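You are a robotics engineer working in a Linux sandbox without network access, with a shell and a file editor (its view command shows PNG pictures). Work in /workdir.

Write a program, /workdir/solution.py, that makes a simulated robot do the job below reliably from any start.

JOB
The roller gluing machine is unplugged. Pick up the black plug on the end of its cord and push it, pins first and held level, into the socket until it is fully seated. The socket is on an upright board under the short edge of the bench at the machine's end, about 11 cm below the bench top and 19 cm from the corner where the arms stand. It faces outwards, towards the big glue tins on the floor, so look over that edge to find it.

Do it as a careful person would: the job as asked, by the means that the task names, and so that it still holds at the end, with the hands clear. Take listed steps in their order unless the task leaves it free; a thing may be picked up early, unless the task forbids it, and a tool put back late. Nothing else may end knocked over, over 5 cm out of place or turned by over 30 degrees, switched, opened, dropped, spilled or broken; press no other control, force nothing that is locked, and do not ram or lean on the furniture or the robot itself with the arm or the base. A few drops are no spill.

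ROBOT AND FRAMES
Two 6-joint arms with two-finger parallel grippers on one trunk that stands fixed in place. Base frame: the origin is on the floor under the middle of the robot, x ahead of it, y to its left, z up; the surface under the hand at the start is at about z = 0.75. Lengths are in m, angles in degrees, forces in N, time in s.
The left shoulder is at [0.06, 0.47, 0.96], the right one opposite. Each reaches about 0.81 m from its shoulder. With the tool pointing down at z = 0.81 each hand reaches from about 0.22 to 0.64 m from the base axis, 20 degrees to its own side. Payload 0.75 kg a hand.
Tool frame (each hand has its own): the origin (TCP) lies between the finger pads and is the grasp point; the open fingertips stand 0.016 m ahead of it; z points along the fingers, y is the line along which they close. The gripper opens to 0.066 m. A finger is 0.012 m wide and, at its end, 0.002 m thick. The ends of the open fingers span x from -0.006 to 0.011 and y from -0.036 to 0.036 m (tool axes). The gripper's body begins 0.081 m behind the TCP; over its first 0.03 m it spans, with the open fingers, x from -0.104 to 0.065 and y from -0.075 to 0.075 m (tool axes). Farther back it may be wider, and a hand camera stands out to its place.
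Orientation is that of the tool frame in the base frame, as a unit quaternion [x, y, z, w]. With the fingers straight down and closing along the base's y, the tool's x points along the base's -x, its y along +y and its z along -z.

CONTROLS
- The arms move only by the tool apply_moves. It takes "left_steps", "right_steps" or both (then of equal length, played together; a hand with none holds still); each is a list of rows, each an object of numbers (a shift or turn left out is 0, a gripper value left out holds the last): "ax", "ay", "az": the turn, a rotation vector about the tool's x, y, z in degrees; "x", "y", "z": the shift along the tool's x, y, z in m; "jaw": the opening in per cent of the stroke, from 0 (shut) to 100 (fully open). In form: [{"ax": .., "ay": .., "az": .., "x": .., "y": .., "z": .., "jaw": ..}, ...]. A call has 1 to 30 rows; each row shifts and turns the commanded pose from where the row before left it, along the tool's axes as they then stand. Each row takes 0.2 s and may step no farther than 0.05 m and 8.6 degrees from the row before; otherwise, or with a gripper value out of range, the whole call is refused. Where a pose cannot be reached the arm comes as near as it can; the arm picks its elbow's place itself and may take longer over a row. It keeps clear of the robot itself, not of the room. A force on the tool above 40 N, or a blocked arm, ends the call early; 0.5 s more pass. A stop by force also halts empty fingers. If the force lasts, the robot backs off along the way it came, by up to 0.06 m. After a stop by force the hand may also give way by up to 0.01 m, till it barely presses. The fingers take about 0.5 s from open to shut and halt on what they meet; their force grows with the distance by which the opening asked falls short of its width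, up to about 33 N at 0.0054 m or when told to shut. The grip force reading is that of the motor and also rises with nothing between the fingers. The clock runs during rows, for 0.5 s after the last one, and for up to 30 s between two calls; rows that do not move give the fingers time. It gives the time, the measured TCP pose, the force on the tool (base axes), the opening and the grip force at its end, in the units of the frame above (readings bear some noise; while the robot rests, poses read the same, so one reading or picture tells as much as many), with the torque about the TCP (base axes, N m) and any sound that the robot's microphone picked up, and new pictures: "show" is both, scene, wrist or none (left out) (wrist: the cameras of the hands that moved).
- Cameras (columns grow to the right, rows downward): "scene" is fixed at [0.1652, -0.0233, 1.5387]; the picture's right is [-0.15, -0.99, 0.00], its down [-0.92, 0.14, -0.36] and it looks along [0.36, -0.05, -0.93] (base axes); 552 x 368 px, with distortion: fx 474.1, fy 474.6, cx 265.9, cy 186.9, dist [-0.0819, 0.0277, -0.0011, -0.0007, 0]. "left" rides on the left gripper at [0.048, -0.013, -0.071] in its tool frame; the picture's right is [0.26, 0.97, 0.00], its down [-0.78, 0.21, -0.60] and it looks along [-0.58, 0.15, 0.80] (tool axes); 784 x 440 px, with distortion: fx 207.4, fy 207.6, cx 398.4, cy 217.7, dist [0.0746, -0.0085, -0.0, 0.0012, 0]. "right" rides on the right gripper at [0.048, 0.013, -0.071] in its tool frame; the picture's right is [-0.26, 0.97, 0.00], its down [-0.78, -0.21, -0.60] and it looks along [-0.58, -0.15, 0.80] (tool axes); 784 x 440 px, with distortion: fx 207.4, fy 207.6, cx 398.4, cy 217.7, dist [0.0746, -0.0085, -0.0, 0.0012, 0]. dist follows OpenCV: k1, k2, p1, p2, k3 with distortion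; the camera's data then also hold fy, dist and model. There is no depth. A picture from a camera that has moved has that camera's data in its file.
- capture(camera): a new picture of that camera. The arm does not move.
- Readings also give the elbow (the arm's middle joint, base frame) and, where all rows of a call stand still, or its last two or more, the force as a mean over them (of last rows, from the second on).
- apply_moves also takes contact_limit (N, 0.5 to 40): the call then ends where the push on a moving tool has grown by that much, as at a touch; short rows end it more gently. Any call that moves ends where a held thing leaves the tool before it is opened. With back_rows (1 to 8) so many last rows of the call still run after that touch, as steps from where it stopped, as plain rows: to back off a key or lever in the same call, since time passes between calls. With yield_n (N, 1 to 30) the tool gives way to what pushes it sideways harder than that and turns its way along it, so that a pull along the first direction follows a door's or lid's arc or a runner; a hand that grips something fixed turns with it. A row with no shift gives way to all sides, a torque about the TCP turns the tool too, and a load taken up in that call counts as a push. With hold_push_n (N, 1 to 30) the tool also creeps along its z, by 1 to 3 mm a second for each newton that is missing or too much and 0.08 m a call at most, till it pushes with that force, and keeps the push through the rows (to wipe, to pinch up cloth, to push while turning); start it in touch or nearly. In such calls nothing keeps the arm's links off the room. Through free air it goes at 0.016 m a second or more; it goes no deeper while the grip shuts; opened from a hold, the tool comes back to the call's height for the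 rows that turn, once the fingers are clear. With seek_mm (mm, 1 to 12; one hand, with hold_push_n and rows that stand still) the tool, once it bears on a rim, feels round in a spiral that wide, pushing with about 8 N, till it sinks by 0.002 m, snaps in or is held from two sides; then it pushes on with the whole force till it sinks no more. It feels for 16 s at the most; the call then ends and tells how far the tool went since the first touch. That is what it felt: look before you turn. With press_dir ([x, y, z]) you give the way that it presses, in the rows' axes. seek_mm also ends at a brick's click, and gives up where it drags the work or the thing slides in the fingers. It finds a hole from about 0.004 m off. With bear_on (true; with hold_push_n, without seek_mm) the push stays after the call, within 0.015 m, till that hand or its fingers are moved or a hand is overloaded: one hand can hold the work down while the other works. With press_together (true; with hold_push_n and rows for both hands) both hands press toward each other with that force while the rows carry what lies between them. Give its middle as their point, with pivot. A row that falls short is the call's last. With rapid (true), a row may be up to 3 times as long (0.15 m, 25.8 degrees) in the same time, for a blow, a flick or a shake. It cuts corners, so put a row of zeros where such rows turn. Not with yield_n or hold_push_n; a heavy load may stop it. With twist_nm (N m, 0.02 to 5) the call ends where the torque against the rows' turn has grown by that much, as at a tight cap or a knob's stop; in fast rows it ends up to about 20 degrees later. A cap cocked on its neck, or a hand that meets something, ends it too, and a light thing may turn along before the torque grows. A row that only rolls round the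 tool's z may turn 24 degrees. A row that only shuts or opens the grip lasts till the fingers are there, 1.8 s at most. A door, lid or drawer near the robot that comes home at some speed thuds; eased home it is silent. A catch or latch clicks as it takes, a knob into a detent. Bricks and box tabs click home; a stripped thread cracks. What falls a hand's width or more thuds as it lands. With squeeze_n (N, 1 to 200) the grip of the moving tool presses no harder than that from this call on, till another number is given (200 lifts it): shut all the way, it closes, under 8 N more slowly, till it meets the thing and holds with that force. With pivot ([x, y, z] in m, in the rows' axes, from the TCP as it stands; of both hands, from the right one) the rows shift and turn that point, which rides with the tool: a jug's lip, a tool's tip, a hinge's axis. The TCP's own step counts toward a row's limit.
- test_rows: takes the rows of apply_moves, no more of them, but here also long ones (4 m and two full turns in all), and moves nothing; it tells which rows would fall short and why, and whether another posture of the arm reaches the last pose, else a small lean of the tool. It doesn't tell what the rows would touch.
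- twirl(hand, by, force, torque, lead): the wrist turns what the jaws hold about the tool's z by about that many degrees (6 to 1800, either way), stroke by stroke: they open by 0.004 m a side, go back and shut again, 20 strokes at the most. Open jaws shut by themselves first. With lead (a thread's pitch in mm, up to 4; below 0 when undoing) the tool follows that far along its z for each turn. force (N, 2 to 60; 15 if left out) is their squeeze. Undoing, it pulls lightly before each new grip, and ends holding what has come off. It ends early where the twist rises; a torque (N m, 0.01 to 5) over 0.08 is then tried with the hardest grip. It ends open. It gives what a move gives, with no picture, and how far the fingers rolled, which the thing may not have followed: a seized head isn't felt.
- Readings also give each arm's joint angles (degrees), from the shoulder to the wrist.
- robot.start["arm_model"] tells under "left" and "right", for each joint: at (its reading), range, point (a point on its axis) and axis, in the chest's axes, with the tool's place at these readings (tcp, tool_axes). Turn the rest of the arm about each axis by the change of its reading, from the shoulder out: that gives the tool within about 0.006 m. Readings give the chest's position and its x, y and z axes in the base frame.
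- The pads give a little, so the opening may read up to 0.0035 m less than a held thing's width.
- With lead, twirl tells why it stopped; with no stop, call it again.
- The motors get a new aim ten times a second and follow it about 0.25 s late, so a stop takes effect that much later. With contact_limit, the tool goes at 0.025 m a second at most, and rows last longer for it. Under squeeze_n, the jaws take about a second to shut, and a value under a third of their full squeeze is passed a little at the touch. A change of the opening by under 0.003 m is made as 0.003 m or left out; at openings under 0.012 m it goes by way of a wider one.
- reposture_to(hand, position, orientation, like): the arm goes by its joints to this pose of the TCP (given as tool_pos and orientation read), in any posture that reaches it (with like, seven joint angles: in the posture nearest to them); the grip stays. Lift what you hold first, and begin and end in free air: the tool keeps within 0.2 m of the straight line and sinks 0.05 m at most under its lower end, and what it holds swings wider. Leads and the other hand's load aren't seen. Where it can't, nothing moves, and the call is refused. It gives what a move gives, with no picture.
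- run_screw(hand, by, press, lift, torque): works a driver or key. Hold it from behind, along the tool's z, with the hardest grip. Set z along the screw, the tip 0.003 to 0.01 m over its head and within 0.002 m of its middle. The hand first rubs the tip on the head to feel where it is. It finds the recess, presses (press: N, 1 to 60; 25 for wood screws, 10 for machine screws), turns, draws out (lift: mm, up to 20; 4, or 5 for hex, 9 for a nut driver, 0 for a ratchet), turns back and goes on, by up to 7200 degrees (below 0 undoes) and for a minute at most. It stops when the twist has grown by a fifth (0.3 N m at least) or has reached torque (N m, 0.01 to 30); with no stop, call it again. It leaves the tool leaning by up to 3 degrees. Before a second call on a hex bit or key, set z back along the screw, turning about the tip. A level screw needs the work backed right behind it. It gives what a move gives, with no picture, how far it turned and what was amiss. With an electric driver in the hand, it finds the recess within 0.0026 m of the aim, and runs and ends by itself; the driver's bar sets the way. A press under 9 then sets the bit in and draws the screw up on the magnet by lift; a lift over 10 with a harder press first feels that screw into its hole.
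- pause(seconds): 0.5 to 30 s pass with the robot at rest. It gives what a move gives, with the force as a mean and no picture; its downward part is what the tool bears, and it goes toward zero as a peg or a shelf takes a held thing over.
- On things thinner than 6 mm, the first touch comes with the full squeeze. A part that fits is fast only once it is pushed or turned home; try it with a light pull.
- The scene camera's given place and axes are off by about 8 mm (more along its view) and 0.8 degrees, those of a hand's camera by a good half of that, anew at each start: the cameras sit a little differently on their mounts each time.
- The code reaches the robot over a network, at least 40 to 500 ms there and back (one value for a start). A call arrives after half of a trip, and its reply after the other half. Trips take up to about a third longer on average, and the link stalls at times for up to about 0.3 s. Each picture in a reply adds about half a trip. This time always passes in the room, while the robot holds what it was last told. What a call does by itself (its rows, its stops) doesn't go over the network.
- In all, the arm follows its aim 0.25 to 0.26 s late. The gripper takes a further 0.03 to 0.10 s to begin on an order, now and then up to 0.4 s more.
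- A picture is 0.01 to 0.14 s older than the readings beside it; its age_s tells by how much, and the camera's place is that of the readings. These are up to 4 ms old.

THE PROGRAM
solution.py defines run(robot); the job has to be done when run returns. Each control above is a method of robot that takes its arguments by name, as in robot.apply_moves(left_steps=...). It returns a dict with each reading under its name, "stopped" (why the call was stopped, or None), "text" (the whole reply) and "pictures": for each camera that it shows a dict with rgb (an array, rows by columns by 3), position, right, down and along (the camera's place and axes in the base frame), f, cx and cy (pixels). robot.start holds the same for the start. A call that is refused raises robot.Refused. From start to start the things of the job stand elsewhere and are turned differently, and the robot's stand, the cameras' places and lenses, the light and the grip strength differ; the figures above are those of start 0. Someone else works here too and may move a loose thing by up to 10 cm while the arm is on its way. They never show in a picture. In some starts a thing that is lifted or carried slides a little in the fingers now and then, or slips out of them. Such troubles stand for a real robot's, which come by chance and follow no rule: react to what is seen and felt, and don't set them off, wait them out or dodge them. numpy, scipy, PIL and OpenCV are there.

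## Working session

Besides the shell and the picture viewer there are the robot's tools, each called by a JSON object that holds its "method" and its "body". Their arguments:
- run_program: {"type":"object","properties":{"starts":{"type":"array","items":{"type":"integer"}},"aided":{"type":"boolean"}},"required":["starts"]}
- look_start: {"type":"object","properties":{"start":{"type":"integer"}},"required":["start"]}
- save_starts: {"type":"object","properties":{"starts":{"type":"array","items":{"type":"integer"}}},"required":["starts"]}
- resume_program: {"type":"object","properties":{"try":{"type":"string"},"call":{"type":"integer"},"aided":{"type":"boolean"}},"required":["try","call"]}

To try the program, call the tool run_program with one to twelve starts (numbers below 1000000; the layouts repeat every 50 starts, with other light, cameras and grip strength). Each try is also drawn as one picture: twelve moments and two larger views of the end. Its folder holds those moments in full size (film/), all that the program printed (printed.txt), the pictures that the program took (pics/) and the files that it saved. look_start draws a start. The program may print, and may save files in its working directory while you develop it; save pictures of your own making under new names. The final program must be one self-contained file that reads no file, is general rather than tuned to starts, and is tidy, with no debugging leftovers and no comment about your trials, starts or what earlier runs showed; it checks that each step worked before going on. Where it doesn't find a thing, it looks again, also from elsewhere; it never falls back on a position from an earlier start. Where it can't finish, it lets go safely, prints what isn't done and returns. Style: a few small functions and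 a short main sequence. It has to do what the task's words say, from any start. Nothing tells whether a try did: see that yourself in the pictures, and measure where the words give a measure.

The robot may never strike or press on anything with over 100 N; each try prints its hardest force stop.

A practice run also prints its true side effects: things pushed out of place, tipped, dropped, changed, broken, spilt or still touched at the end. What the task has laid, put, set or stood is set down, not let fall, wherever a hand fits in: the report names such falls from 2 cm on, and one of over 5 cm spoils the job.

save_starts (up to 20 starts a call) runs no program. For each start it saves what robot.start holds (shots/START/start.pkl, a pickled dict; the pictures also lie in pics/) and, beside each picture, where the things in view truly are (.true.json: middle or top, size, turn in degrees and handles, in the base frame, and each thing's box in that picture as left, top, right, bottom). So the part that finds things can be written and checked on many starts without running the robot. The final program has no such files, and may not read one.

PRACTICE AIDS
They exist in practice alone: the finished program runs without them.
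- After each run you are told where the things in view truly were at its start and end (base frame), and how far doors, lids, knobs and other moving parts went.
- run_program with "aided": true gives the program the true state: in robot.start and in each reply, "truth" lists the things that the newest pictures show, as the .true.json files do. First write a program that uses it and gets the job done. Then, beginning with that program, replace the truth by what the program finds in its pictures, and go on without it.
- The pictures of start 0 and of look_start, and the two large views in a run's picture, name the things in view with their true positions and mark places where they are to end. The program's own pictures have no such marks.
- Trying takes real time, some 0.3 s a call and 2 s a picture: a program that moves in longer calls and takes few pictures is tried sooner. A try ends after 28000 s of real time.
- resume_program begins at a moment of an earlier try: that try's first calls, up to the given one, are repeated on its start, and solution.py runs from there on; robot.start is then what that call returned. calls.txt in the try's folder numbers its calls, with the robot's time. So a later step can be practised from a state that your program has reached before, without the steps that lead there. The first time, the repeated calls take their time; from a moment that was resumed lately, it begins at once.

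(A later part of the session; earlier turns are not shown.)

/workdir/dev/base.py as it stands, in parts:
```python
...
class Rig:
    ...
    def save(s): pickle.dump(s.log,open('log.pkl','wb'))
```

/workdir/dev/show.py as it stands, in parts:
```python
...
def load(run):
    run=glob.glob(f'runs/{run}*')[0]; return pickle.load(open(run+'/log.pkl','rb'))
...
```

```bash
cd /workdir && cat src/d_job.py | head -420
```

```text
# ---------------------------------------------------------------- finding the socket and the plug

FACING = turn(x=-90)           # the socket faces +y; a plug turned like this has its cord up
HAND_OVER = turn(z=195)        # the plug upright, its cord towards the left hand
ON_BOTH_PINS = [turn(x=tilt) for tilt in (-45, 0, 28)]                         # how the plug may rest on the bench
ON_ONE_PIN = [turn(x=25) @ turn(y=roll) for roll in (-30, 30)]
TAKING, PLUGGING = (44, 50, 74, 75, 44, 110), (38, 33, 95, 46, 20, -61)        # postures of the left arm
RESTING = np.array([4, -16, 118, 0, 77, 4])
RAISING = np.array([0, -12, 0, 0, 0, 0])
SURVEY = turn(z=45) @ turn(y=160) @ shift(0.03, 0, -0.13)                      # the right tool, looking at the origin


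def find_socket(left):
    """Looks back under the bench's edge, from further places if need be."""
    guesses = [shift(x, y, BENCH - 0.11) @ FACING
               for x in np.arange(0.33, 0.64, 0.025) for y in np.arange(-0.12, 0.12, 0.015)]
    for place in ((0.46, 0.13, 0.75), (0.40, 0.14, 0.72), (0.52, 0.14, 0.72), (0.46, 0.19, 0.78)):
        left.go(shift(*place) @ turn(x=-15) @ HAND_OVER @ boot_grip(50, 30), near=TAKING, jaw=100)
        view = left.look(calibrate=True)
        score, socket = best(view.find(SOCKET, at, 0.015, (5, 5, 5)) for at in view.search(SOCKET, guesses, 16, keep=3))
        if score > 0.6:
            return socket
    raise Trouble("the socket was not found")


def plug_on_bench(view, corner, spread, stances, expected=None):
    """The plug in a view of the bench, as expected or in one of the stances; or None."""
    turns = [turn(z=yaw) @ stance for yaw in range(0, 360, 20) for stance in stances]
    fits = [view.find(PLUG, shift(*spot), spread, (15, 4, 10), turns) for spot in dark_spots(view, corner)[:3]]
    if expected is not None:
        score, plug = view.find(PLUG, expected, 0.03, (8, 8, 8))
        fits.append((score + 0.05, plug))
    score, plug = best((score - ((at[2, 3] - LYING) / 0.06) ** 2, at) for score, at in fits)
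    if score < 0.55:
        return None
    boot_in_bench = plug[2, 1] > np.sin(np.radians(37))        # then the outline was matched end for end
    return plug @ turn(z=180 * boot_in_bench)


def find_plug(robot, left, right, socket):
    """The plug as the right hand sees it, and the scene camera's view, shifted to agree with that."""
    corner = socket[:2, 3] - (0.19, 0)
    scene = View(robot.capture(camera="scene")["pictures"]["scene"])
    scene.hidden = scene.cover([carry(arm.tool, HAND) for arm in (left, right)])
    seen = plug_on_bench(scene, corner, 0.008, ON_BOTH_PINS)
    spots = [shift(*corner + step, LYING) for step in ((0.13, -0.1), (0.05, -0.18), (0.19, -0.07))]
    for spot in spots if seen is None else [seen] + spots:
        right.go(shift(*spot[:3, 3]) @ SURVEY, near=(45, 40, 70, 0, 60, 0), damping=0.01, jaw=100)
        plug = plug_on_bench(right.look(calibrate=True), corner, 0.025, ON_BOTH_PINS + ON_ONE_PIN, seen)
        if plug is not None:
            if spot is seen and np.linalg.norm((plug - seen)[:2, 3]) < 0.05:
                scene.place = shift(*(plug - seen)[:3, 3]) @ scene.place
            return scene, plug
    raise Trouble("the plug was not found")


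def follow(view, shape, guess, spread, name):
    """A thing that should be near the guess; searched for more widely if it is not."""
    found = view.find(shape, guess, spread, (5, 5, 5))
    if found[0] < 0.65:
        turns = [turn(*by) for by in itertools.product((-14, 0, 14), repeat=3) if np.count_nonzero(by) < 3]
        score, at = view.find(shape, guess, spread + 0.008, (8, 8, 8), turns)
        found = best([found, (score - 0.05, at)])
    if found[0] < 0.5:
        raise Trouble(f"the {name} is not where it should be")
    return found[1]


# ---------------------------------------------------------------- picking the plug up and handing it over

def body_grip(lean, side, flip):
    """The right tool in the plug's frame: across the body from behind, leaning away from the cord."""
    axes = turn(x=-lean) @ turn(y=side) @ aim((0, 0, -1), (0, flip, 0))
    return shift(0, 0.004, -0.006) @ axes @ shift(-0.003, 0, -0.016)


def boot_grip(rise, swing):
    """The left tool in the plug's frame: across the cord's boot, slanting towards the body."""
    along = (turn(y=-swing) @ turn(x=rise))[:3, :3] @ (0, 0, -1)
    return shift(0, -0.0235, 0) @ aim(along, (0, 1, 0)) @ shift(-0.008, 0, -0.016)


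def spare_reach(arm, tool, posture):
    """The degrees by which the shoulder could still be lowered with the tool there."""
    return arm.high[1] - arm.nearest(tool, np.eye(4), posture, 0.01)[1]


def choose_boot_grip(left, socket):
    """The farther the socket, the more the hand has to point along the arm."""
    for grip in (boot_grip(50, 30), boot_grip(46, 35), boot_grip(43, 42)):
        if spare_reach(left, socket @ shift(z=0.02) @ grip, PLUGGING) > 3:
            break
    return grip


def choose_meeting(left, socket, grip):
    """Where the plug changes hands: over the bench's end, and well within the left arm's reach."""
    for nearer, yaw in ((0.06, 0), (0.075, 5), (0.09, 10), (0.105, 15)):
        meeting = shift(socket[0, 3] - nearer, socket[1, 3] - 0.10, BENCH + 0.07) @ turn(z=yaw) @ HAND_OVER
        if spare_reach(left, meeting @ grip, TAKING) > 7:
            break
    return meeting


def strain(joints):
    """How hard a posture is on the arm: 0 when it is well within its reach."""
    return max(0, 18 - joints[2]) + 3 * max(0, joints[1] - 67) + max(0, 15 - joints[4]) + max(0, abs(joints[5]) - 165)


def crowding(view, clutter, tool):
    """How low the hand's corners hang over the bench and over the things on it."""
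    corners = carry(tool, HAND_CORNERS)
    u, v = np.int32(np.clip(view.pixels(corners), 0, view.size - 1)).T
    height = (corners[:, 2] - BENCH) / MM
    return 0.5 * clutter[v, u] @ np.maximum(170 - height, 0) + 2 * max(0, 60 - height.min())


def choose_body_grip(right, plug, meeting, scene):
    """The grip, the plug's pose in it, the postures for taking and giving, and whether the left hand has room then.
    The cord unwinds on the way. A grip that leans towards the cord leaves no room,
    and only serves to stand a tipped plug up, so that a better grip reaches it."""
    clutter = clutter_round(scene, plug[:3, 3])
    standing = shift(*meeting[:3, 3]) @ turn(z=-20) @ turn(x=12)
    leans = [(-45, -1, 100), (-30, -1, 100), (0, -1, 25), (10, -1, 10), (10, 1, 30)]
    leans += itertools.product((20, 30, 45), (1, -1), [0])
    choices = []
    for (lean, flip, tightness), side in itertools.product(leans, (0, -6, 6, -12, 12)):
        grip, squared, goal = body_grip(lean, side, flip), body_grip(lean, 0, flip), meeting if lean >= 0 else standing
        unwind = (heading(goal) + 30) % 360 - (heading(plug) + 30) % 360
        for take, give in itertools.product(right.postures(plug @ grip), right.postures(goal @ squared)):
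            winds = abs((give - take) @ (1, 0, 0, 0, 0, -1) - unwind) > 180
            cost = tightness + 3 * (strain(take) + strain(give)) + crowding(scene, clutter, plug @ grip)
            cost += 3 * abs(side) + 0.2 * abs(lean - 25) + 30 * winds
            choices.append((cost, grip, inv(squared), take, give, lean >= 0))
    insist(choices, "the plug is out of reach")
    return min(choices, key=lambda choice: choice[0])[1:]


def hover(right, plug, grip, posture, height, spread):
    """Takes the open hand to a height over its grip, and sees the plug from there."""
    insist(right.go(shift(z=height) @ plug @ grip, near=posture, stride=0.02), "the right hand met something")
    return follow(right.look(calibrate=True), PLUG, plug, spread, "plug")


def pick_up(right, scene, plug, meeting):
    """Takes the plug by its body and holds it out. It plans anew if the plug looks otherwise from near."""
    for _ in range(3):
        grip, held, take, give, leaves_room = choose_body_grip(right, plug, meeting, scene)
        _p('grip', between(np.eye(4), grip)[:3] * 1000, grip[:3, 2], take, give, leaves_room)
        right.reach(take + RAISING)
        planned, plug = plug, hover(right, plug, grip, take, 0.05, 0.02)
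        if np.linalg.norm(between(planned, plug)[3:]) < 18:
            break
        right.reach(right.joints + RAISING)
    plug = hover(right, plug, grip, take, 0.02, 0.006)
    insist(right.go(plug @ grip, within=0.002, stride=0.015), "the right hand met something")
    insist(right.take(held, 0.031, 0.040), "the plug was not gripped")
    insist(right.go(shift(z=0.04) @ right.tool, stride=0.015), "the plug was not lifted")
    for joints in (give + RAISING / 2, give):
        insist(right.reach(joints, stride=0.02) and right.width > 0.031, "the plug left the right hand")
    if not leaves_room:
        right.taken_at = right.joints
        raise Trouble("the plug had to be stood up first")


def plug_on_offer(view, right, guess, spread):
    """The plug between the right fingers, as the left hand sees it."""
    shape = PLUG + [(carry(inv(right.held), part), None) for part in fingers(right.width + 0.001, 16, -60)]
    turns = [turn(z=yaw) @ turn(x=tilt) for yaw in (-7, 0, 7) for tilt in (-16, -8, 0, 8, 16)]
    score, plug = view.find(shape, guess, spread, (6, 6, 6), turns)
    return plug if score > 0.65 else follow(view, shape, guess, spread + 0.01, "plug")


def check_hold(left, grip, degrees):
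    """Sees how the plug sits in the left hand, which has to be within so many degrees of the grip."""
    left.held = inv(left.tool) @ follow(left.look(), PLUG, left.tool @ left.held, 0.006, "plug")
    _p('   held', between(inv(grip), left.held) * (1e3, 1e3, 1e3, 1, 1, 1))
    insist(np.linalg.norm(between(inv(grip), left.held)[3:]) < degrees, "the plug sits askew in the left hand")


def hand_over(right, left, grip):
    """The left hand takes the plug by the boot, and the right hand goes to rest."""
    plug = right.tool @ right.held
    for back, spread, jaw in ((0.08, 0.05, 100), (0.045, 0.012, 100), (0.02, 0.006, 45)):
        done = left.go(plug @ grip @ shift(z=-back), near=TAKING, damping=0.01, stride=back / 2, jaw=jaw)
        insist(done, "the left hand met something")
        plug = plug_on_offer(left.look(calibrate=back > 0.05), right, plug, spread)
    for _ in range(4):
        insist(left.go(plug @ grip, within=0.001, stride=0.01), "the left hand met something")
        plug = plug_on_offer(left.look(), right, plug, 0.004)
        _p('   boot', between(plug @ grip, left.tool) * (1e3, 1e3, 1e3, 1, 1, 1))
        if np.linalg.norm(between(plug @ grip, left.tool)[:3]) < 0.0025:
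            break
    insist(left.take(inv(left.tool) @ plug, 0.008, 0.012), "the boot was not gripped")
    right.grip(100)
    right.go(right.tool @ shift(z=-0.06))
    right.reach(RESTING)
    check_hold(left, grip, 15)


def set_down(arm):
    """Lowers the held plug on to the bench where it was taken: turned elsewhere, its cord would twist it over."""
    plug = arm.forward(arm.taken_at)[0] @ arm.held
    plug = shift(z=BENCH - carry(plug, np.vstack([BODY] + PINS))[:, 2].min()) @ plug
    arm.reach(arm.taken_at + RAISING / 2, stride=0.02)
    arm.go(shift(z=-0.003) @ plug, arm.held, stride=0.01)


def clear_hands(left, right):
    """Puts a held plug back on the bench, and takes both hands up and away, open."""
    if left.tool[2, 3] < BENCH:
        left.go(shift(y=0.05) @ left.tool, damping=0.5, stride=0.01)
        left.go(shift(z=0.16) @ left.tool, stride=0.02)
    for arm, jaw in ((left, 45), (right, 100)):
        if arm.holds():
            set_down(arm)
        arm.grip(jaw)
        arm.go(arm.tool @ shift(z=-0.05), damping=0.5, stride=0.015)
        arm.reach(arm.joints + RAISING)
        arm.reach(RESTING)


# ---------------------------------------------------------------- plugging in

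ENTRIES = np.array([(-0.2, 0), (-0.2, -0.6), (0.5, 0), (-0.9, 0), (-0.2, 0.8)]) * MM        # aims at the holes
CLOSE_FIT = (2, 2, 1.5, 1.5, 1, 1)        # pixels within which edges count, round by round, when the guess is good


def plug_in_fingers(view, left):
    """The plug held by its boot. Between flat pads it swings two ways but hardly slides, unless the picture says so."""
    guess, pads = left.tool @ left.held, GRIPPED @ aim((0, 1, 0), left.held[1, :3])
    shape = [(carry(inv(pads), part), weight) for part, weight in PLUG]
    score, at = view.fit(shape, guess @ pads, guess @ pads, (0.0002, 0.0005, 0.0005, 2, 0.5, 3), CLOSE_FIT)
    _p('   pads', round(score, 2), between(guess @ pads, at) * (1e3, 1e3, 1e3, 1, 1, 1))
    slid_score, slid = view.find(PLUG, guess, 0.004, (5, 5, 5))
    score, plug = best([(score, at @ inv(pads)), (slid_score - 0.07, slid)])
    return plug if score > 0.55 else follow(view, PLUG, guess, 0.004, "plug")


def track(view, socket):
    """The socket with its holes hidden. Its rim alone tells its pose poorly, so it is held to the last sight."""
    score, at = view.fit(SOCKET, socket, socket, [0.001] * 3 + [0.3] * 3, CLOSE_FIT)
    _p('   track', round(score, 2), between(socket, at) * (1e3, 1e3, 1e3, 1, 1, 1))
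    return at if score > 0.6 else follow(view, SOCKET, socket, 0.004, "socket")


def sight(left, socket, spread=None):
    """Sees the held plug and the socket in one picture; gives the socket and the pin tips' shift and turn from it."""
    insist(left.holds(), "the plug left the left hand")
    view = left.look()
    plug = plug_in_fingers(view, left)
    left.held = inv(left.tool) @ plug
    view.hidden |= view.cover([carry(plug, part) for part in [BODY, BOOT] + PINS], 3)
    socket = follow(view, SOCKET, socket, spread, "socket") if spread else track(view, socket)
    _p('   tips', between(socket, plug @ PIN_TIPS) * (1e3, 1e3, 1e3, 1, 1, 1), _depth())
    return socket, between(socket, plug @ PIN_TIPS)


def least_yaw(left):
    """The plug may have rolled between the pads.
    Turned less than this about its cord, it would take the hand into the bench's edge."""
    along = left.held[2, :3]
    return np.degrees(np.arctan2(along[0], -along[2])) - 45


def line_up(left, socket, miss, entry):
    """Steers the pin tips to the mouths of the holes, picture by picture; gives the last sight."""
    for _ in range(10):
        yaw = max(0, least_yaw(left))
        gap, lined_up = miss[2], np.hypot(*miss[:2] - entry) < 0.002 and np.linalg.norm(miss[3:] - (0, yaw, 0)) < 6
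        if gap < (0.0008 if lined_up else -0.003):
            break
        goal = shift(*entry, -0.0015 if lined_up and gap < 0.003 else max(0.6 * gap - 0.001, 0.001)) @ turn(y=yaw)
        left.go(socket @ goal, left.held @ PIN_TIPS, damping=0.1 if gap > 0.008 else 0.5, stride=0.01)
        socket, miss = sight(left, socket)
    return socket, miss


def urge(left, socket, miss, entry, force):
    """Pushes the pins in, or draws them out, and gives a new sight. Once the holes' mouths guide them, the plug rolls
    between the pads, and the hand keeps the boot behind them. Past the mouths it pushes along the line down to them."""
    past_mouths = miss[2] < -0.003
    tips = shift(*miss[:2] if past_mouths else entry, miss[2])
    if miss[2] > -0.0012:
        goal, held = tips @ turn(y=max(0, least_yaw(left))), PIN_TIPS
        way = socket[:3, :3] @ (0, 0, -1)
    else:
        goal, held = tips @ inv(PIN_TIPS) @ GRIPPED, turn(y=-max(miss[4], least_yaw(left))) @ GRIPPED
        way = (socket @ turn(y=miss[4]))[:3, :3] @ (0, 0.7 * past_mouths, -1)
    left.press(socket @ goal, left.held @ held, force * way)
    _p('   force', force)
    return sight(left, socket)


def slide_in(left, socket, miss, entry):
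    """Pushes ever harder, and draws back if that fails; gives the socket, and whether the pins now bear the plug."""
    for force in (3, 5, 7, 9, 11, 13, 15, 18):
        if miss[2] > -0.009 and (force <= 7 or miss[2] < -0.003):
            socket, miss = urge(left, socket, miss, entry, force)
    for force in (-3, -6, -9, -12) if miss[2] > -0.0065 else ():
        if miss[2] < -0.003:
            socket, miss = urge(left, socket, miss, entry, force)
    return socket, miss[2] < -0.004


def start_pins(left, socket, grip):
    """Carries the plug over the edge and gets its pins into the holes.
    Each run comes from above and afar, so that no joint has to turn back against its friction near the holes."""
    past_edge = left.nearest(shift(0, 0.07, 0.16) @ socket, left.held, PLUGGING, 0.01)
    for joints in (left.joints, past_edge):
        insist(left.reach(joints + RAISING / 2, stride=0.02), "the plug was not carried")
    check_hold(left, grip, 22)
    for entry in ENTRIES:
        for rise, gap, spread in ((0.04, 0.06, 0.03), (0.015, 0.03, 0.01), (0.005, 0.014, 0.01)):
            done = left.go(socket @ shift(0, -rise, gap), left.held @ PIN_TIPS, stride=0.015)
            insist(done, "the plug was not carried")
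            socket, miss = sight(left, socket, spread)
        insist(np.linalg.norm(miss[3:]) < 12, "the plug cannot be held square to the socket")
        socket, entered = slide_in(left, *line_up(left, socket, miss, entry), entry)
        if entered:
            return socket
        left.go(socket @ shift(z=0.015), left.held @ PIN_TIPS, damping=0.5, stride=0.01)
    raise Trouble("the pins did not go into the holes")


def inspect(left, socket):
    """The socket, and how far the back of the plug in it stands off its face. Looks from farther back if need be."""
    for _ in range(3):
        view = left.look()
        fingers_alone = view.hidden
        view.hidden = view.hidden | view.cover([carry(socket, block((-20, 20), (-45, 22), (0, 42), 5))])
        seen = view.find(SOCKET, socket, 0.01, (3, 3, 3))[1]
        view.hidden = fingers_alone
        guesses = [seen @ shift(z=z) for z in np.arange(0.012, 0.03, 0.003)]
        score, plug = best(view.fit(PLUG, at, at, (0.0005, 0.001, 0.003, 2, 2, 2), (2, 1.5, 1, 1)) for at in guesses)
        _p('   tips', round(score, 2), between(seen, plug @ PIN_TIPS) * (1e3, 1e3, 1e3, 1, 1, 1), _depth())
        if score > 0.45:
            return seen, between(seen, plug)[2] + 0.012
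        left.go(shift(0, 0.012, 0.005) @ left.tool, damping=0.5)
    raise Trouble("the plug did not stay in the socket")


def push(left, socket, tip, back):
    """Pushes on the plug's back with shut fingertips, as near its middle as the arm reaches and towards its pins,
    ever harder till it clicks, and backs off open."""
    farthest = left.forward(left.nearest(socket @ shift(z=0.025), tip, left.joints, 0.2))[0] @ tip
    spot = socket @ shift(*np.clip(between(socket, farthest)[:2], -0.009, 0.009))
    way = unit(carry(socket, (0, 0, -0.008)) - carry(spot, (0, 0, back)))
    _p('   spot', between(socket, spot)[:2] * 1000)
    left.grip(0)
    if left.width > 0.003:
        left.grip(100)
    else:
        left.go(spot @ shift(z=back + 0.003), tip, within=0.002, stride=0.01, damping=0.2)
        for force in (6, 12, 17, 22, 27, 32, 38):
            off = between(spot, left.tool @ tip)
            _p('   finger', force, off * (1e3, 1e3, 1e3, 1, 1, 1))
            if np.hypot(*off[:2]) > 0.01 or not left.press(spot @ shift(z=off[2]), tip, force * way) or left.clicked:
                break
        left.relax()
    left.go(shift(-0.005, 0.025, 0.01) @ left.tool, stride=0.01, damping=0.5)
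    left.grip(100)


def press_home(left, socket, grip):
    """Lets go of the boot, which lies too far from the pins' line for a firm push, and pushes the plug's back."""
    left.relax()
    left.grip(45)
    left.go(shift(-0.015, 0.04, 0.015) @ left.tool, stride=0.01, damping=0.5)
    tip = inv(aim(grip[:3, 2], (0, 1, 1)) @ shift(0.002, 0, -0.016))        # rolled so that the hand clears the bench
    left.go(socket @ shift(0, -0.01, 0.065), tip, damping=0.2, jaw=100)
    socket, back = inspect(left, socket)
    for _ in range(5):
        left.go(socket @ shift(z=back + 0.018), tip, stride=0.01, damping=0.2)
        socket, back = inspect(left, socket)
        push(left, socket, tip, back)
        socket, back = inspect(left, socket)
        if left.clicked and back < 0.028:
            return
    raise Trouble("the plug is in the socket but did not click home")


def fetch_and_start(robot, left, right, socket, grip):
    """Gets the pins into the socket; after a mishap it clears the hands and begins again."""
    meeting = choose_meeting(left, socket, grip)
    for tries_left in range(5, -1, -1):
        try:
            pick_up(right, *find_plug(robot, left, right, socket), meeting)
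            hand_over(right, left, grip)
            return start_pins(left, socket, grip)
        except Trouble as trouble:
            _p('TROUBLE', trouble)
            if not tries_left:
                raise
            print(f"Once more: {trouble}.")
            clear_hands(left, right)
            socket = find_socket(left)


def run(robot):
    left, right = Arm(robot, "left"), Arm(robot, "right")
    left.other, right.other = right, left
    try:
        right.reach(RESTING)
        socket = find_socket(left)
        grip = choose_boot_grip(left, socket)
        socket = fetch_and_start(robot, left, right, socket, grip)
        press_home(left, socket, grip)
        left.go(shift(-0.03, 0.06, 0.08) @ left.tool, damping=0.5)
        print("The plug is seated in the socket.")
    except (Trouble, robot.Refused) as trouble:
        print(f"The plug is not seated: {trouble}.")
        clear_hands(left, right)
```

```bash
cd /workdir && ls runs | tail -30; ls runs/043_start34 runs/043_start34/pics | head -120; cat runs/043_start34/printed.txt; ls dev
```

```text
041_start220
041_start221
041_start222
041_start223
041_start224
042_start201
042_start205
042_start209
042_start211
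042_start215
042_start220
042_start225
042_start226
042_start227
042_start228
042_start79
043_start30
043_start31
043_start32
043_start33
043_start34
043_start35
043_start36
043_start37
043_start38
043_start39
044_start30
044_start33
044_start34
044_start37
runs/043_start34:
calls.txt
film
film.png
pics
printed.txt
solution.py

runs/043_start34/pics:
000_left.json
000_left.png
000_right.json
000_right.png
000_scene.json
000_scene.png
004_left.json
004_left.png
005_scene.json
005_scene.png
007_right.json
007_right.png
011_right.json
011_right.png
013_right.json
013_right.png
038_left.json
038_left.png
040_scene.json
040_scene.png
042_right.json
042_right.png
046_right.json
046_right.png
048_right.json
048_right.png
063_left.json
063_left.png
066_left.json
066_left.png
068_left.json
068_left.png
075_left.json
075_left.png
081_left.json
081_left.png
085_left.json
085_left.png
088_left.json
088_left.png
090_left.json
090_left.png
093_left.json
093_left.png
095_left.json
095_left.png
097_left.json
097_left.png
099_left.json
099_left.png
101_left.json
101_left.png
104_left.json
104_left.png
106_left.json
106_left.png
108_left.json
108_left.png
111_left.json
111_left.png
116_left.json
116_left.png
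119_left.json
119_left.png
132_left.json
132_left.png
134_left.json
134_left.png
149_left.json
149_left.png
151_left.json
151_left.png
165_left.json
165_left.png
167_left.json
167_left.png
180_left.json
180_left.png
182_left.json
182_left.png
197_left.json
197_left.png
Once more: the plug had to be stood up first.
The plug is not seated: the plug is in the socket but did not click home.
arm.py
base.py
brief.sh
calib2.py
carry.py
clear.py
crop.py
depth.py
e10.py
e11.py
e12.py
e13.py
e2.py
e3.py
e4.py
e5.py
e6.py
e7.py
e8.py
e9.py
edge.py
edge2.py
edge3.py
entries.py
far.py
geom.py
grips.py
grips2.py
hand.py
hsearch.py
insp2.py
kin.py
lags.py
meet.py
meet2.py
mont.py
mounts.pkl
offer.py
picks.sh
pressq.py
push.sh
reach.py
reach2.py
reach3.py
release.py
runs_stat.py
shapefit.py
show.py
socktrack.py
spots.py
stiff.py
survey.py
survey2.py
sweep.py
takes.py
tipshow.py
tools.py
track.py
zoom.py
```

```bash
cd /workdir && tail -150 runs/043_start34/calls.txt | cut -c1-260
```

```text
28 59.8 s apply_moves
29 64.5 s apply_moves
30 65.3 s apply_moves
31 66.6 s capture
32 69.6 s apply_moves
33 70.4 s apply_moves
34 78.5 s apply_moves
35 80.0 s apply_moves
36 80.8 s apply_moves
37 82.6 s apply_moves
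38 83.4 s apply_moves
39 85.0 s apply_moves
40 86.0 s apply_moves
41 86.8 s apply_moves
42 87.6 s apply_moves
43 88.4 s apply_moves
44 89.8 s apply_moves
45 91.0 s apply_moves
46 95.0 s apply_moves
47 98.6 s apply_moves
48 100.0 s apply_moves
49 102.0 s apply_moves
50 102.8 s apply_moves
51 107.3 s apply_moves
52 108.1 s apply_moves
53 110.1 s apply_moves
54 110.9 s apply_moves
55 112.4 s apply_moves
56 113.2 s apply_moves
57 114.2 s apply_moves
58 115.0 s apply_moves
59 115.8 s apply_moves
60 116.6 s apply_moves
61 118.3 s apply_moves
62 119.7 s apply_moves
63 120.7 s apply_moves
64 124.8 s apply_moves
65 125.6 s apply_moves
66 127.2 s apply_moves
67 133.3 s apply_moves
68 134.1 s apply_moves
69 137.7 s apply_moves
70 138.5 s apply_moves
71 140.2 s apply_moves
72 140.9 s apply_moves
73 142.2 s apply_moves
74 143.0 s apply_moves
75 144.1 s apply_moves
76 144.9 s apply_moves
77 145.9 s apply_moves
78 146.7 s apply_moves
79 147.7 s apply_moves
80 148.5 s apply_moves
81 149.5 s apply_moves
82 150.3 s apply_moves
83 151.8 s apply_moves
84 152.6 s apply_moves
85 154.0 s apply_moves
86 154.8 s apply_moves
87 156.2 s apply_moves
88 157.0 s apply_moves
89 158.5 s apply_moves
90 159.3 s apply_moves
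91 160.5 s apply_moves
92 161.9 s apply_moves
93 163.5 s apply_moves
94 164.9 s apply_moves
95 165.7 s apply_moves
96 167.2 s apply_moves
97 168.0 s apply_moves
98 169.9 s apply_moves
99 170.9 s apply_moves
100 172.1 s apply_moves
101 173.3 s apply_moves
102 174.6 s apply_moves
103 175.8 s apply_moves
104 177.0 s apply_moves
105 178.2 s apply_moves
106 179.4 s apply_moves
107 181.0 s apply_moves
108 183.0 s apply_moves
109 183.8 s apply_moves
110 185.8 s apply_moves
111 186.6 s apply_moves
112 188.5 s apply_moves
113 189.7 s apply_moves
114 190.9 s apply_moves
115 192.1 s apply_moves
116 193.3 s apply_moves
117 194.6 s apply_moves
118 195.8 s apply_moves
119 197.2 s apply_moves
120 198.5 s apply_moves
121 199.7 s apply_moves
122 201.1 s apply_moves
123 203.1 s apply_moves
124 203.9 s apply_moves
125 205.6 s apply_moves
126 206.3 s apply_moves
127 208.2 s apply_moves
128 209.2 s apply_moves
129 210.4 s apply_moves
130 211.7 s apply_moves
131 212.9 s apply_moves
132 214.1 s apply_moves
133 215.3 s apply_moves
134 216.5 s apply_moves
135 217.7 s apply_moves
136 219.2 s apply_moves
137 221.6 s apply_moves
138 222.4 s apply_moves
139 224.2 s apply_moves
140 225.0 s apply_moves
141 226.9 s apply_moves
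142 227.9 s apply_moves
143 229.2 s apply_moves
144 230.4 s apply_moves
145 231.6 s apply_moves
146 232.8 s apply_moves
147 234.0 s apply_moves
148 235.2 s apply_moves
149 236.4 s apply_moves
150 237.9 s apply_moves
151 240.3 s apply_moves
152 241.1 s apply_moves
153 242.8 s apply_moves
154 243.6 s apply_moves
155 245.5 s apply_moves
156 246.5 s apply_moves
157 247.7 s apply_moves
158 249.0 s apply_moves
159 250.2 s apply_moves
160 251.4 s apply_moves
161 252.6 s apply_moves
162 253.8 s apply_moves
163 255.1 s apply_moves
164 256.3 s apply_moves
165 257.7 s apply_moves
166 259.7 s apply_moves
167 260.5 s apply_moves
168 262.7 s apply_moves
169 265.2 s apply_moves
170 266.6 s apply_moves
171 268.0 s apply_moves
172 269.2 s apply_moves
173 273.0 s apply_moves
174 274.2 s apply_moves
175 275.6 s apply_moves
176 276.6 s apply_moves
177 278.0 s apply_moves
```

```bash
cd /workdir && python - <<'E'
from PIL import Image, ImageDraw
import json
ids=[104,108,111,116,119,132,134,149,197]
W,H=560,400
im=Image.new('RGB',(W*3,H*3))
for k,i in enumerate(ids):
    a=Image.open(f'runs/043_start34/pics/{i:03d}_left.png').crop((260,80,540,280)).resize((W,H),Image.LANCZOS)
    a=a.point(lambda v:int(255*(v/255)**0.7))
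    ImageDraw.Draw(a).text((5,5),str(i),fill=(255,0,0))
    im.paste(a,(W*(k%3),H*(k//3)))
    j=json.load(open(f'runs/043_start34/pics/{i:03d}_left.json')); print(i,j['position'],j['along'])
im.save('/tmp/a.png')
E
```

```text
104 [0.4196, 0.1029, 0.7072] [0.5707, -0.7742, -0.2735]
108 [0.4192, 0.0985, 0.7062] [0.577, -0.7716, -0.2679]
111 [0.4186, 0.0958, 0.7057] [0.5786, -0.7714, -0.2651]
116 [0.4329, 0.1519, 0.6945] [0.4148, -0.8429, -0.3426]
119 [0.4314, 0.1356, 0.6806] [0.4046, -0.8571, -0.3187]
132 [0.435, 0.1418, 0.6964] [0.4253, -0.8496, -0.3121]
134 [0.4313, 0.1343, 0.6805] [0.4021, -0.8621, -0.3083]
149 [0.4346, 0.1443, 0.6945] [0.4096, -0.8578, -0.3105]
197 [0.4344, 0.1417, 0.6962] [0.4211, -0.8506, -0.3148]
```

View /tmp/a.png

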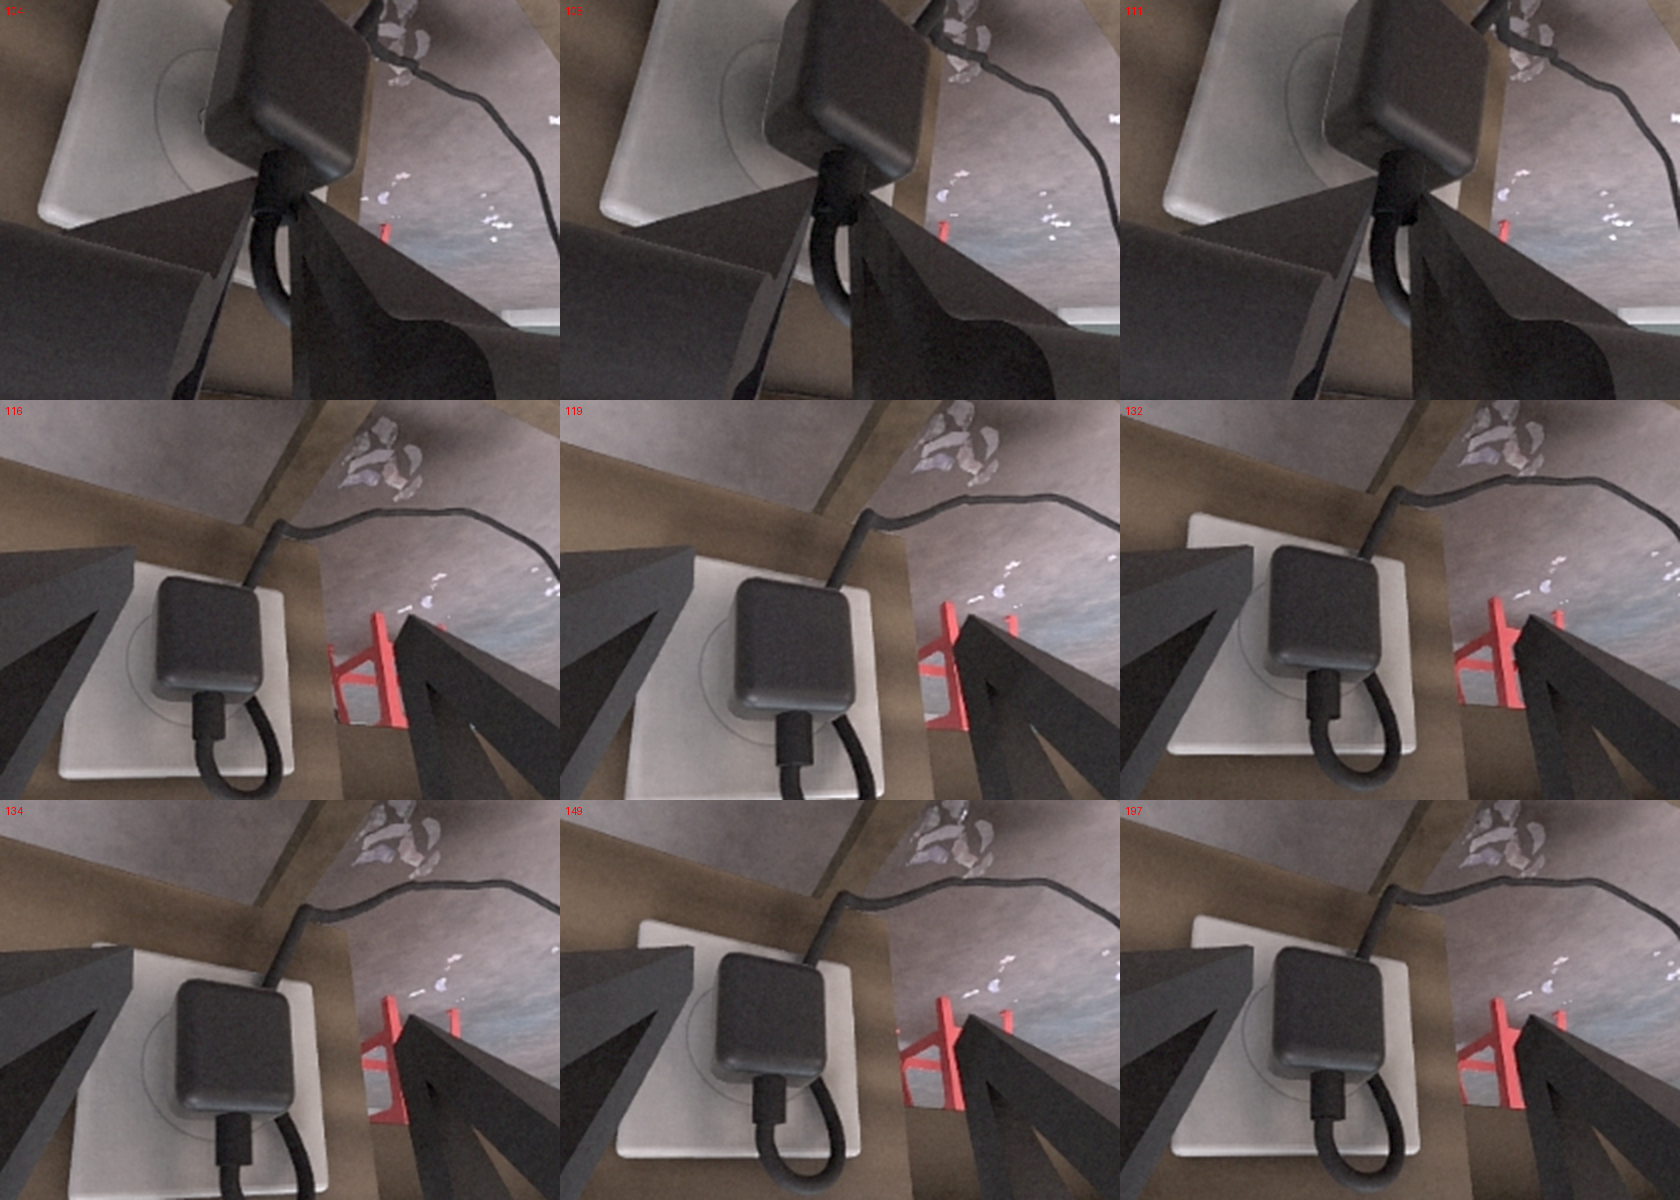

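View /workdir/runs/043_start34/film.png

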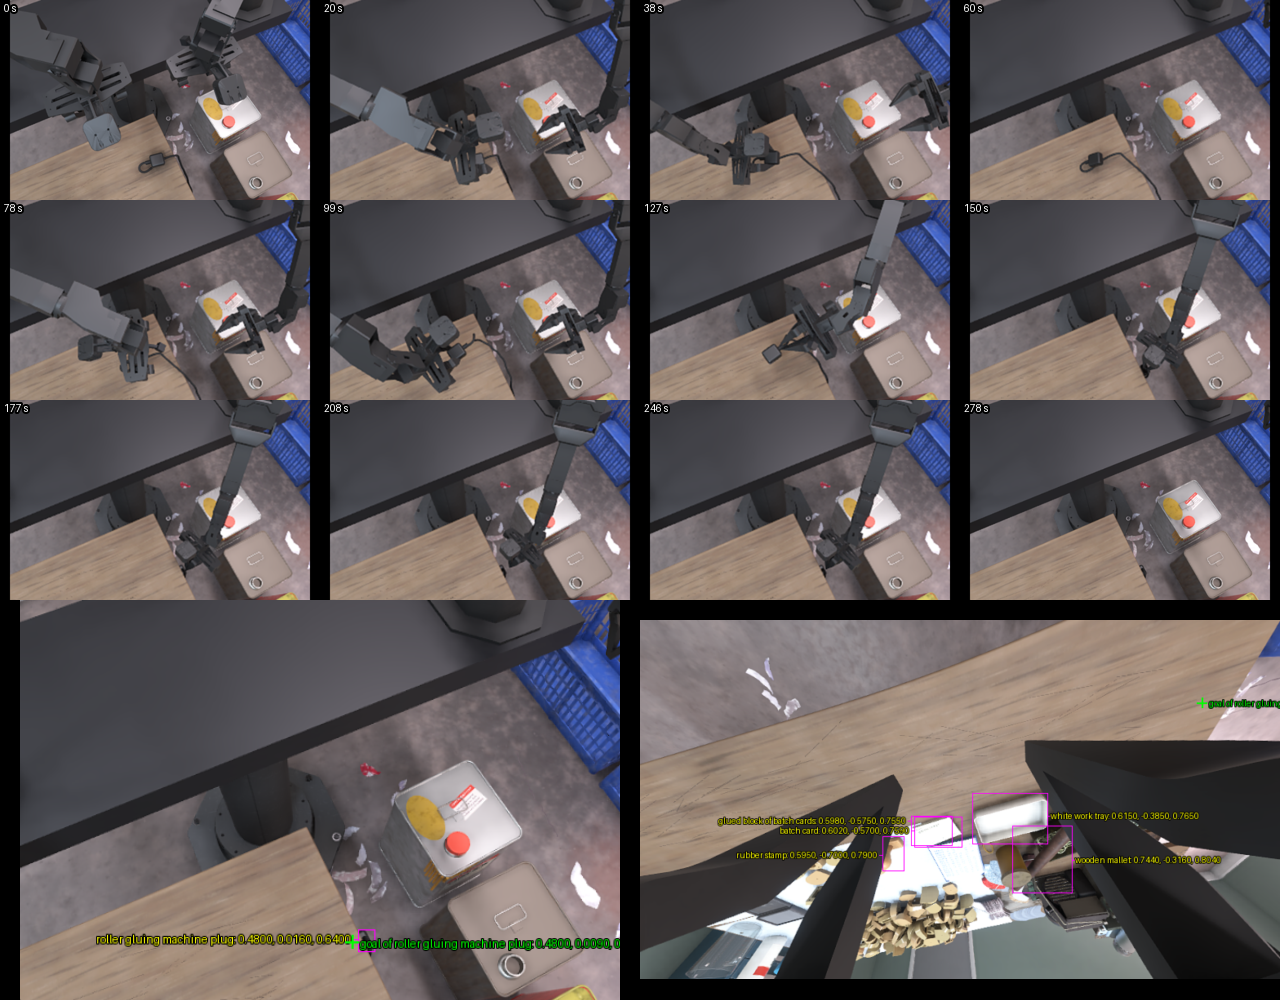

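```bash
cd /workdir && cat > dev/lastpics.py <<'E'
import sys,glob
from PIL import Image, ImageDraw
runs=[r for p in sys.argv[2:] for r in sorted(glob.glob(f'runs/{p}_start*'))]
back=int(sys.argv[1])
W,H=280,230; C=6
im=Image.new('RGB',(W*C,H*((len(runs)+C-1)//C)))
for k,r in enumerate(runs):
    f=sorted(glob.glob(r+'/pics/*_left.png'))[-back]
    a=Image.open(f).crop((240,70,590,358)).resize((W,H),Image.LANCZOS).rotate(180)
    a=a.point(lambda v:int(255*(v/255)**0.7))
    ImageDraw.Draw(a).text((5,5),r[5:],fill=(255,0,0))
    im.paste(a,(W*(k%C),H*(k//C)))
im.save('/tmp/a.png')
E
python dev/lastpics.py 1 041 042 043 044
```

```text
(no output)
```

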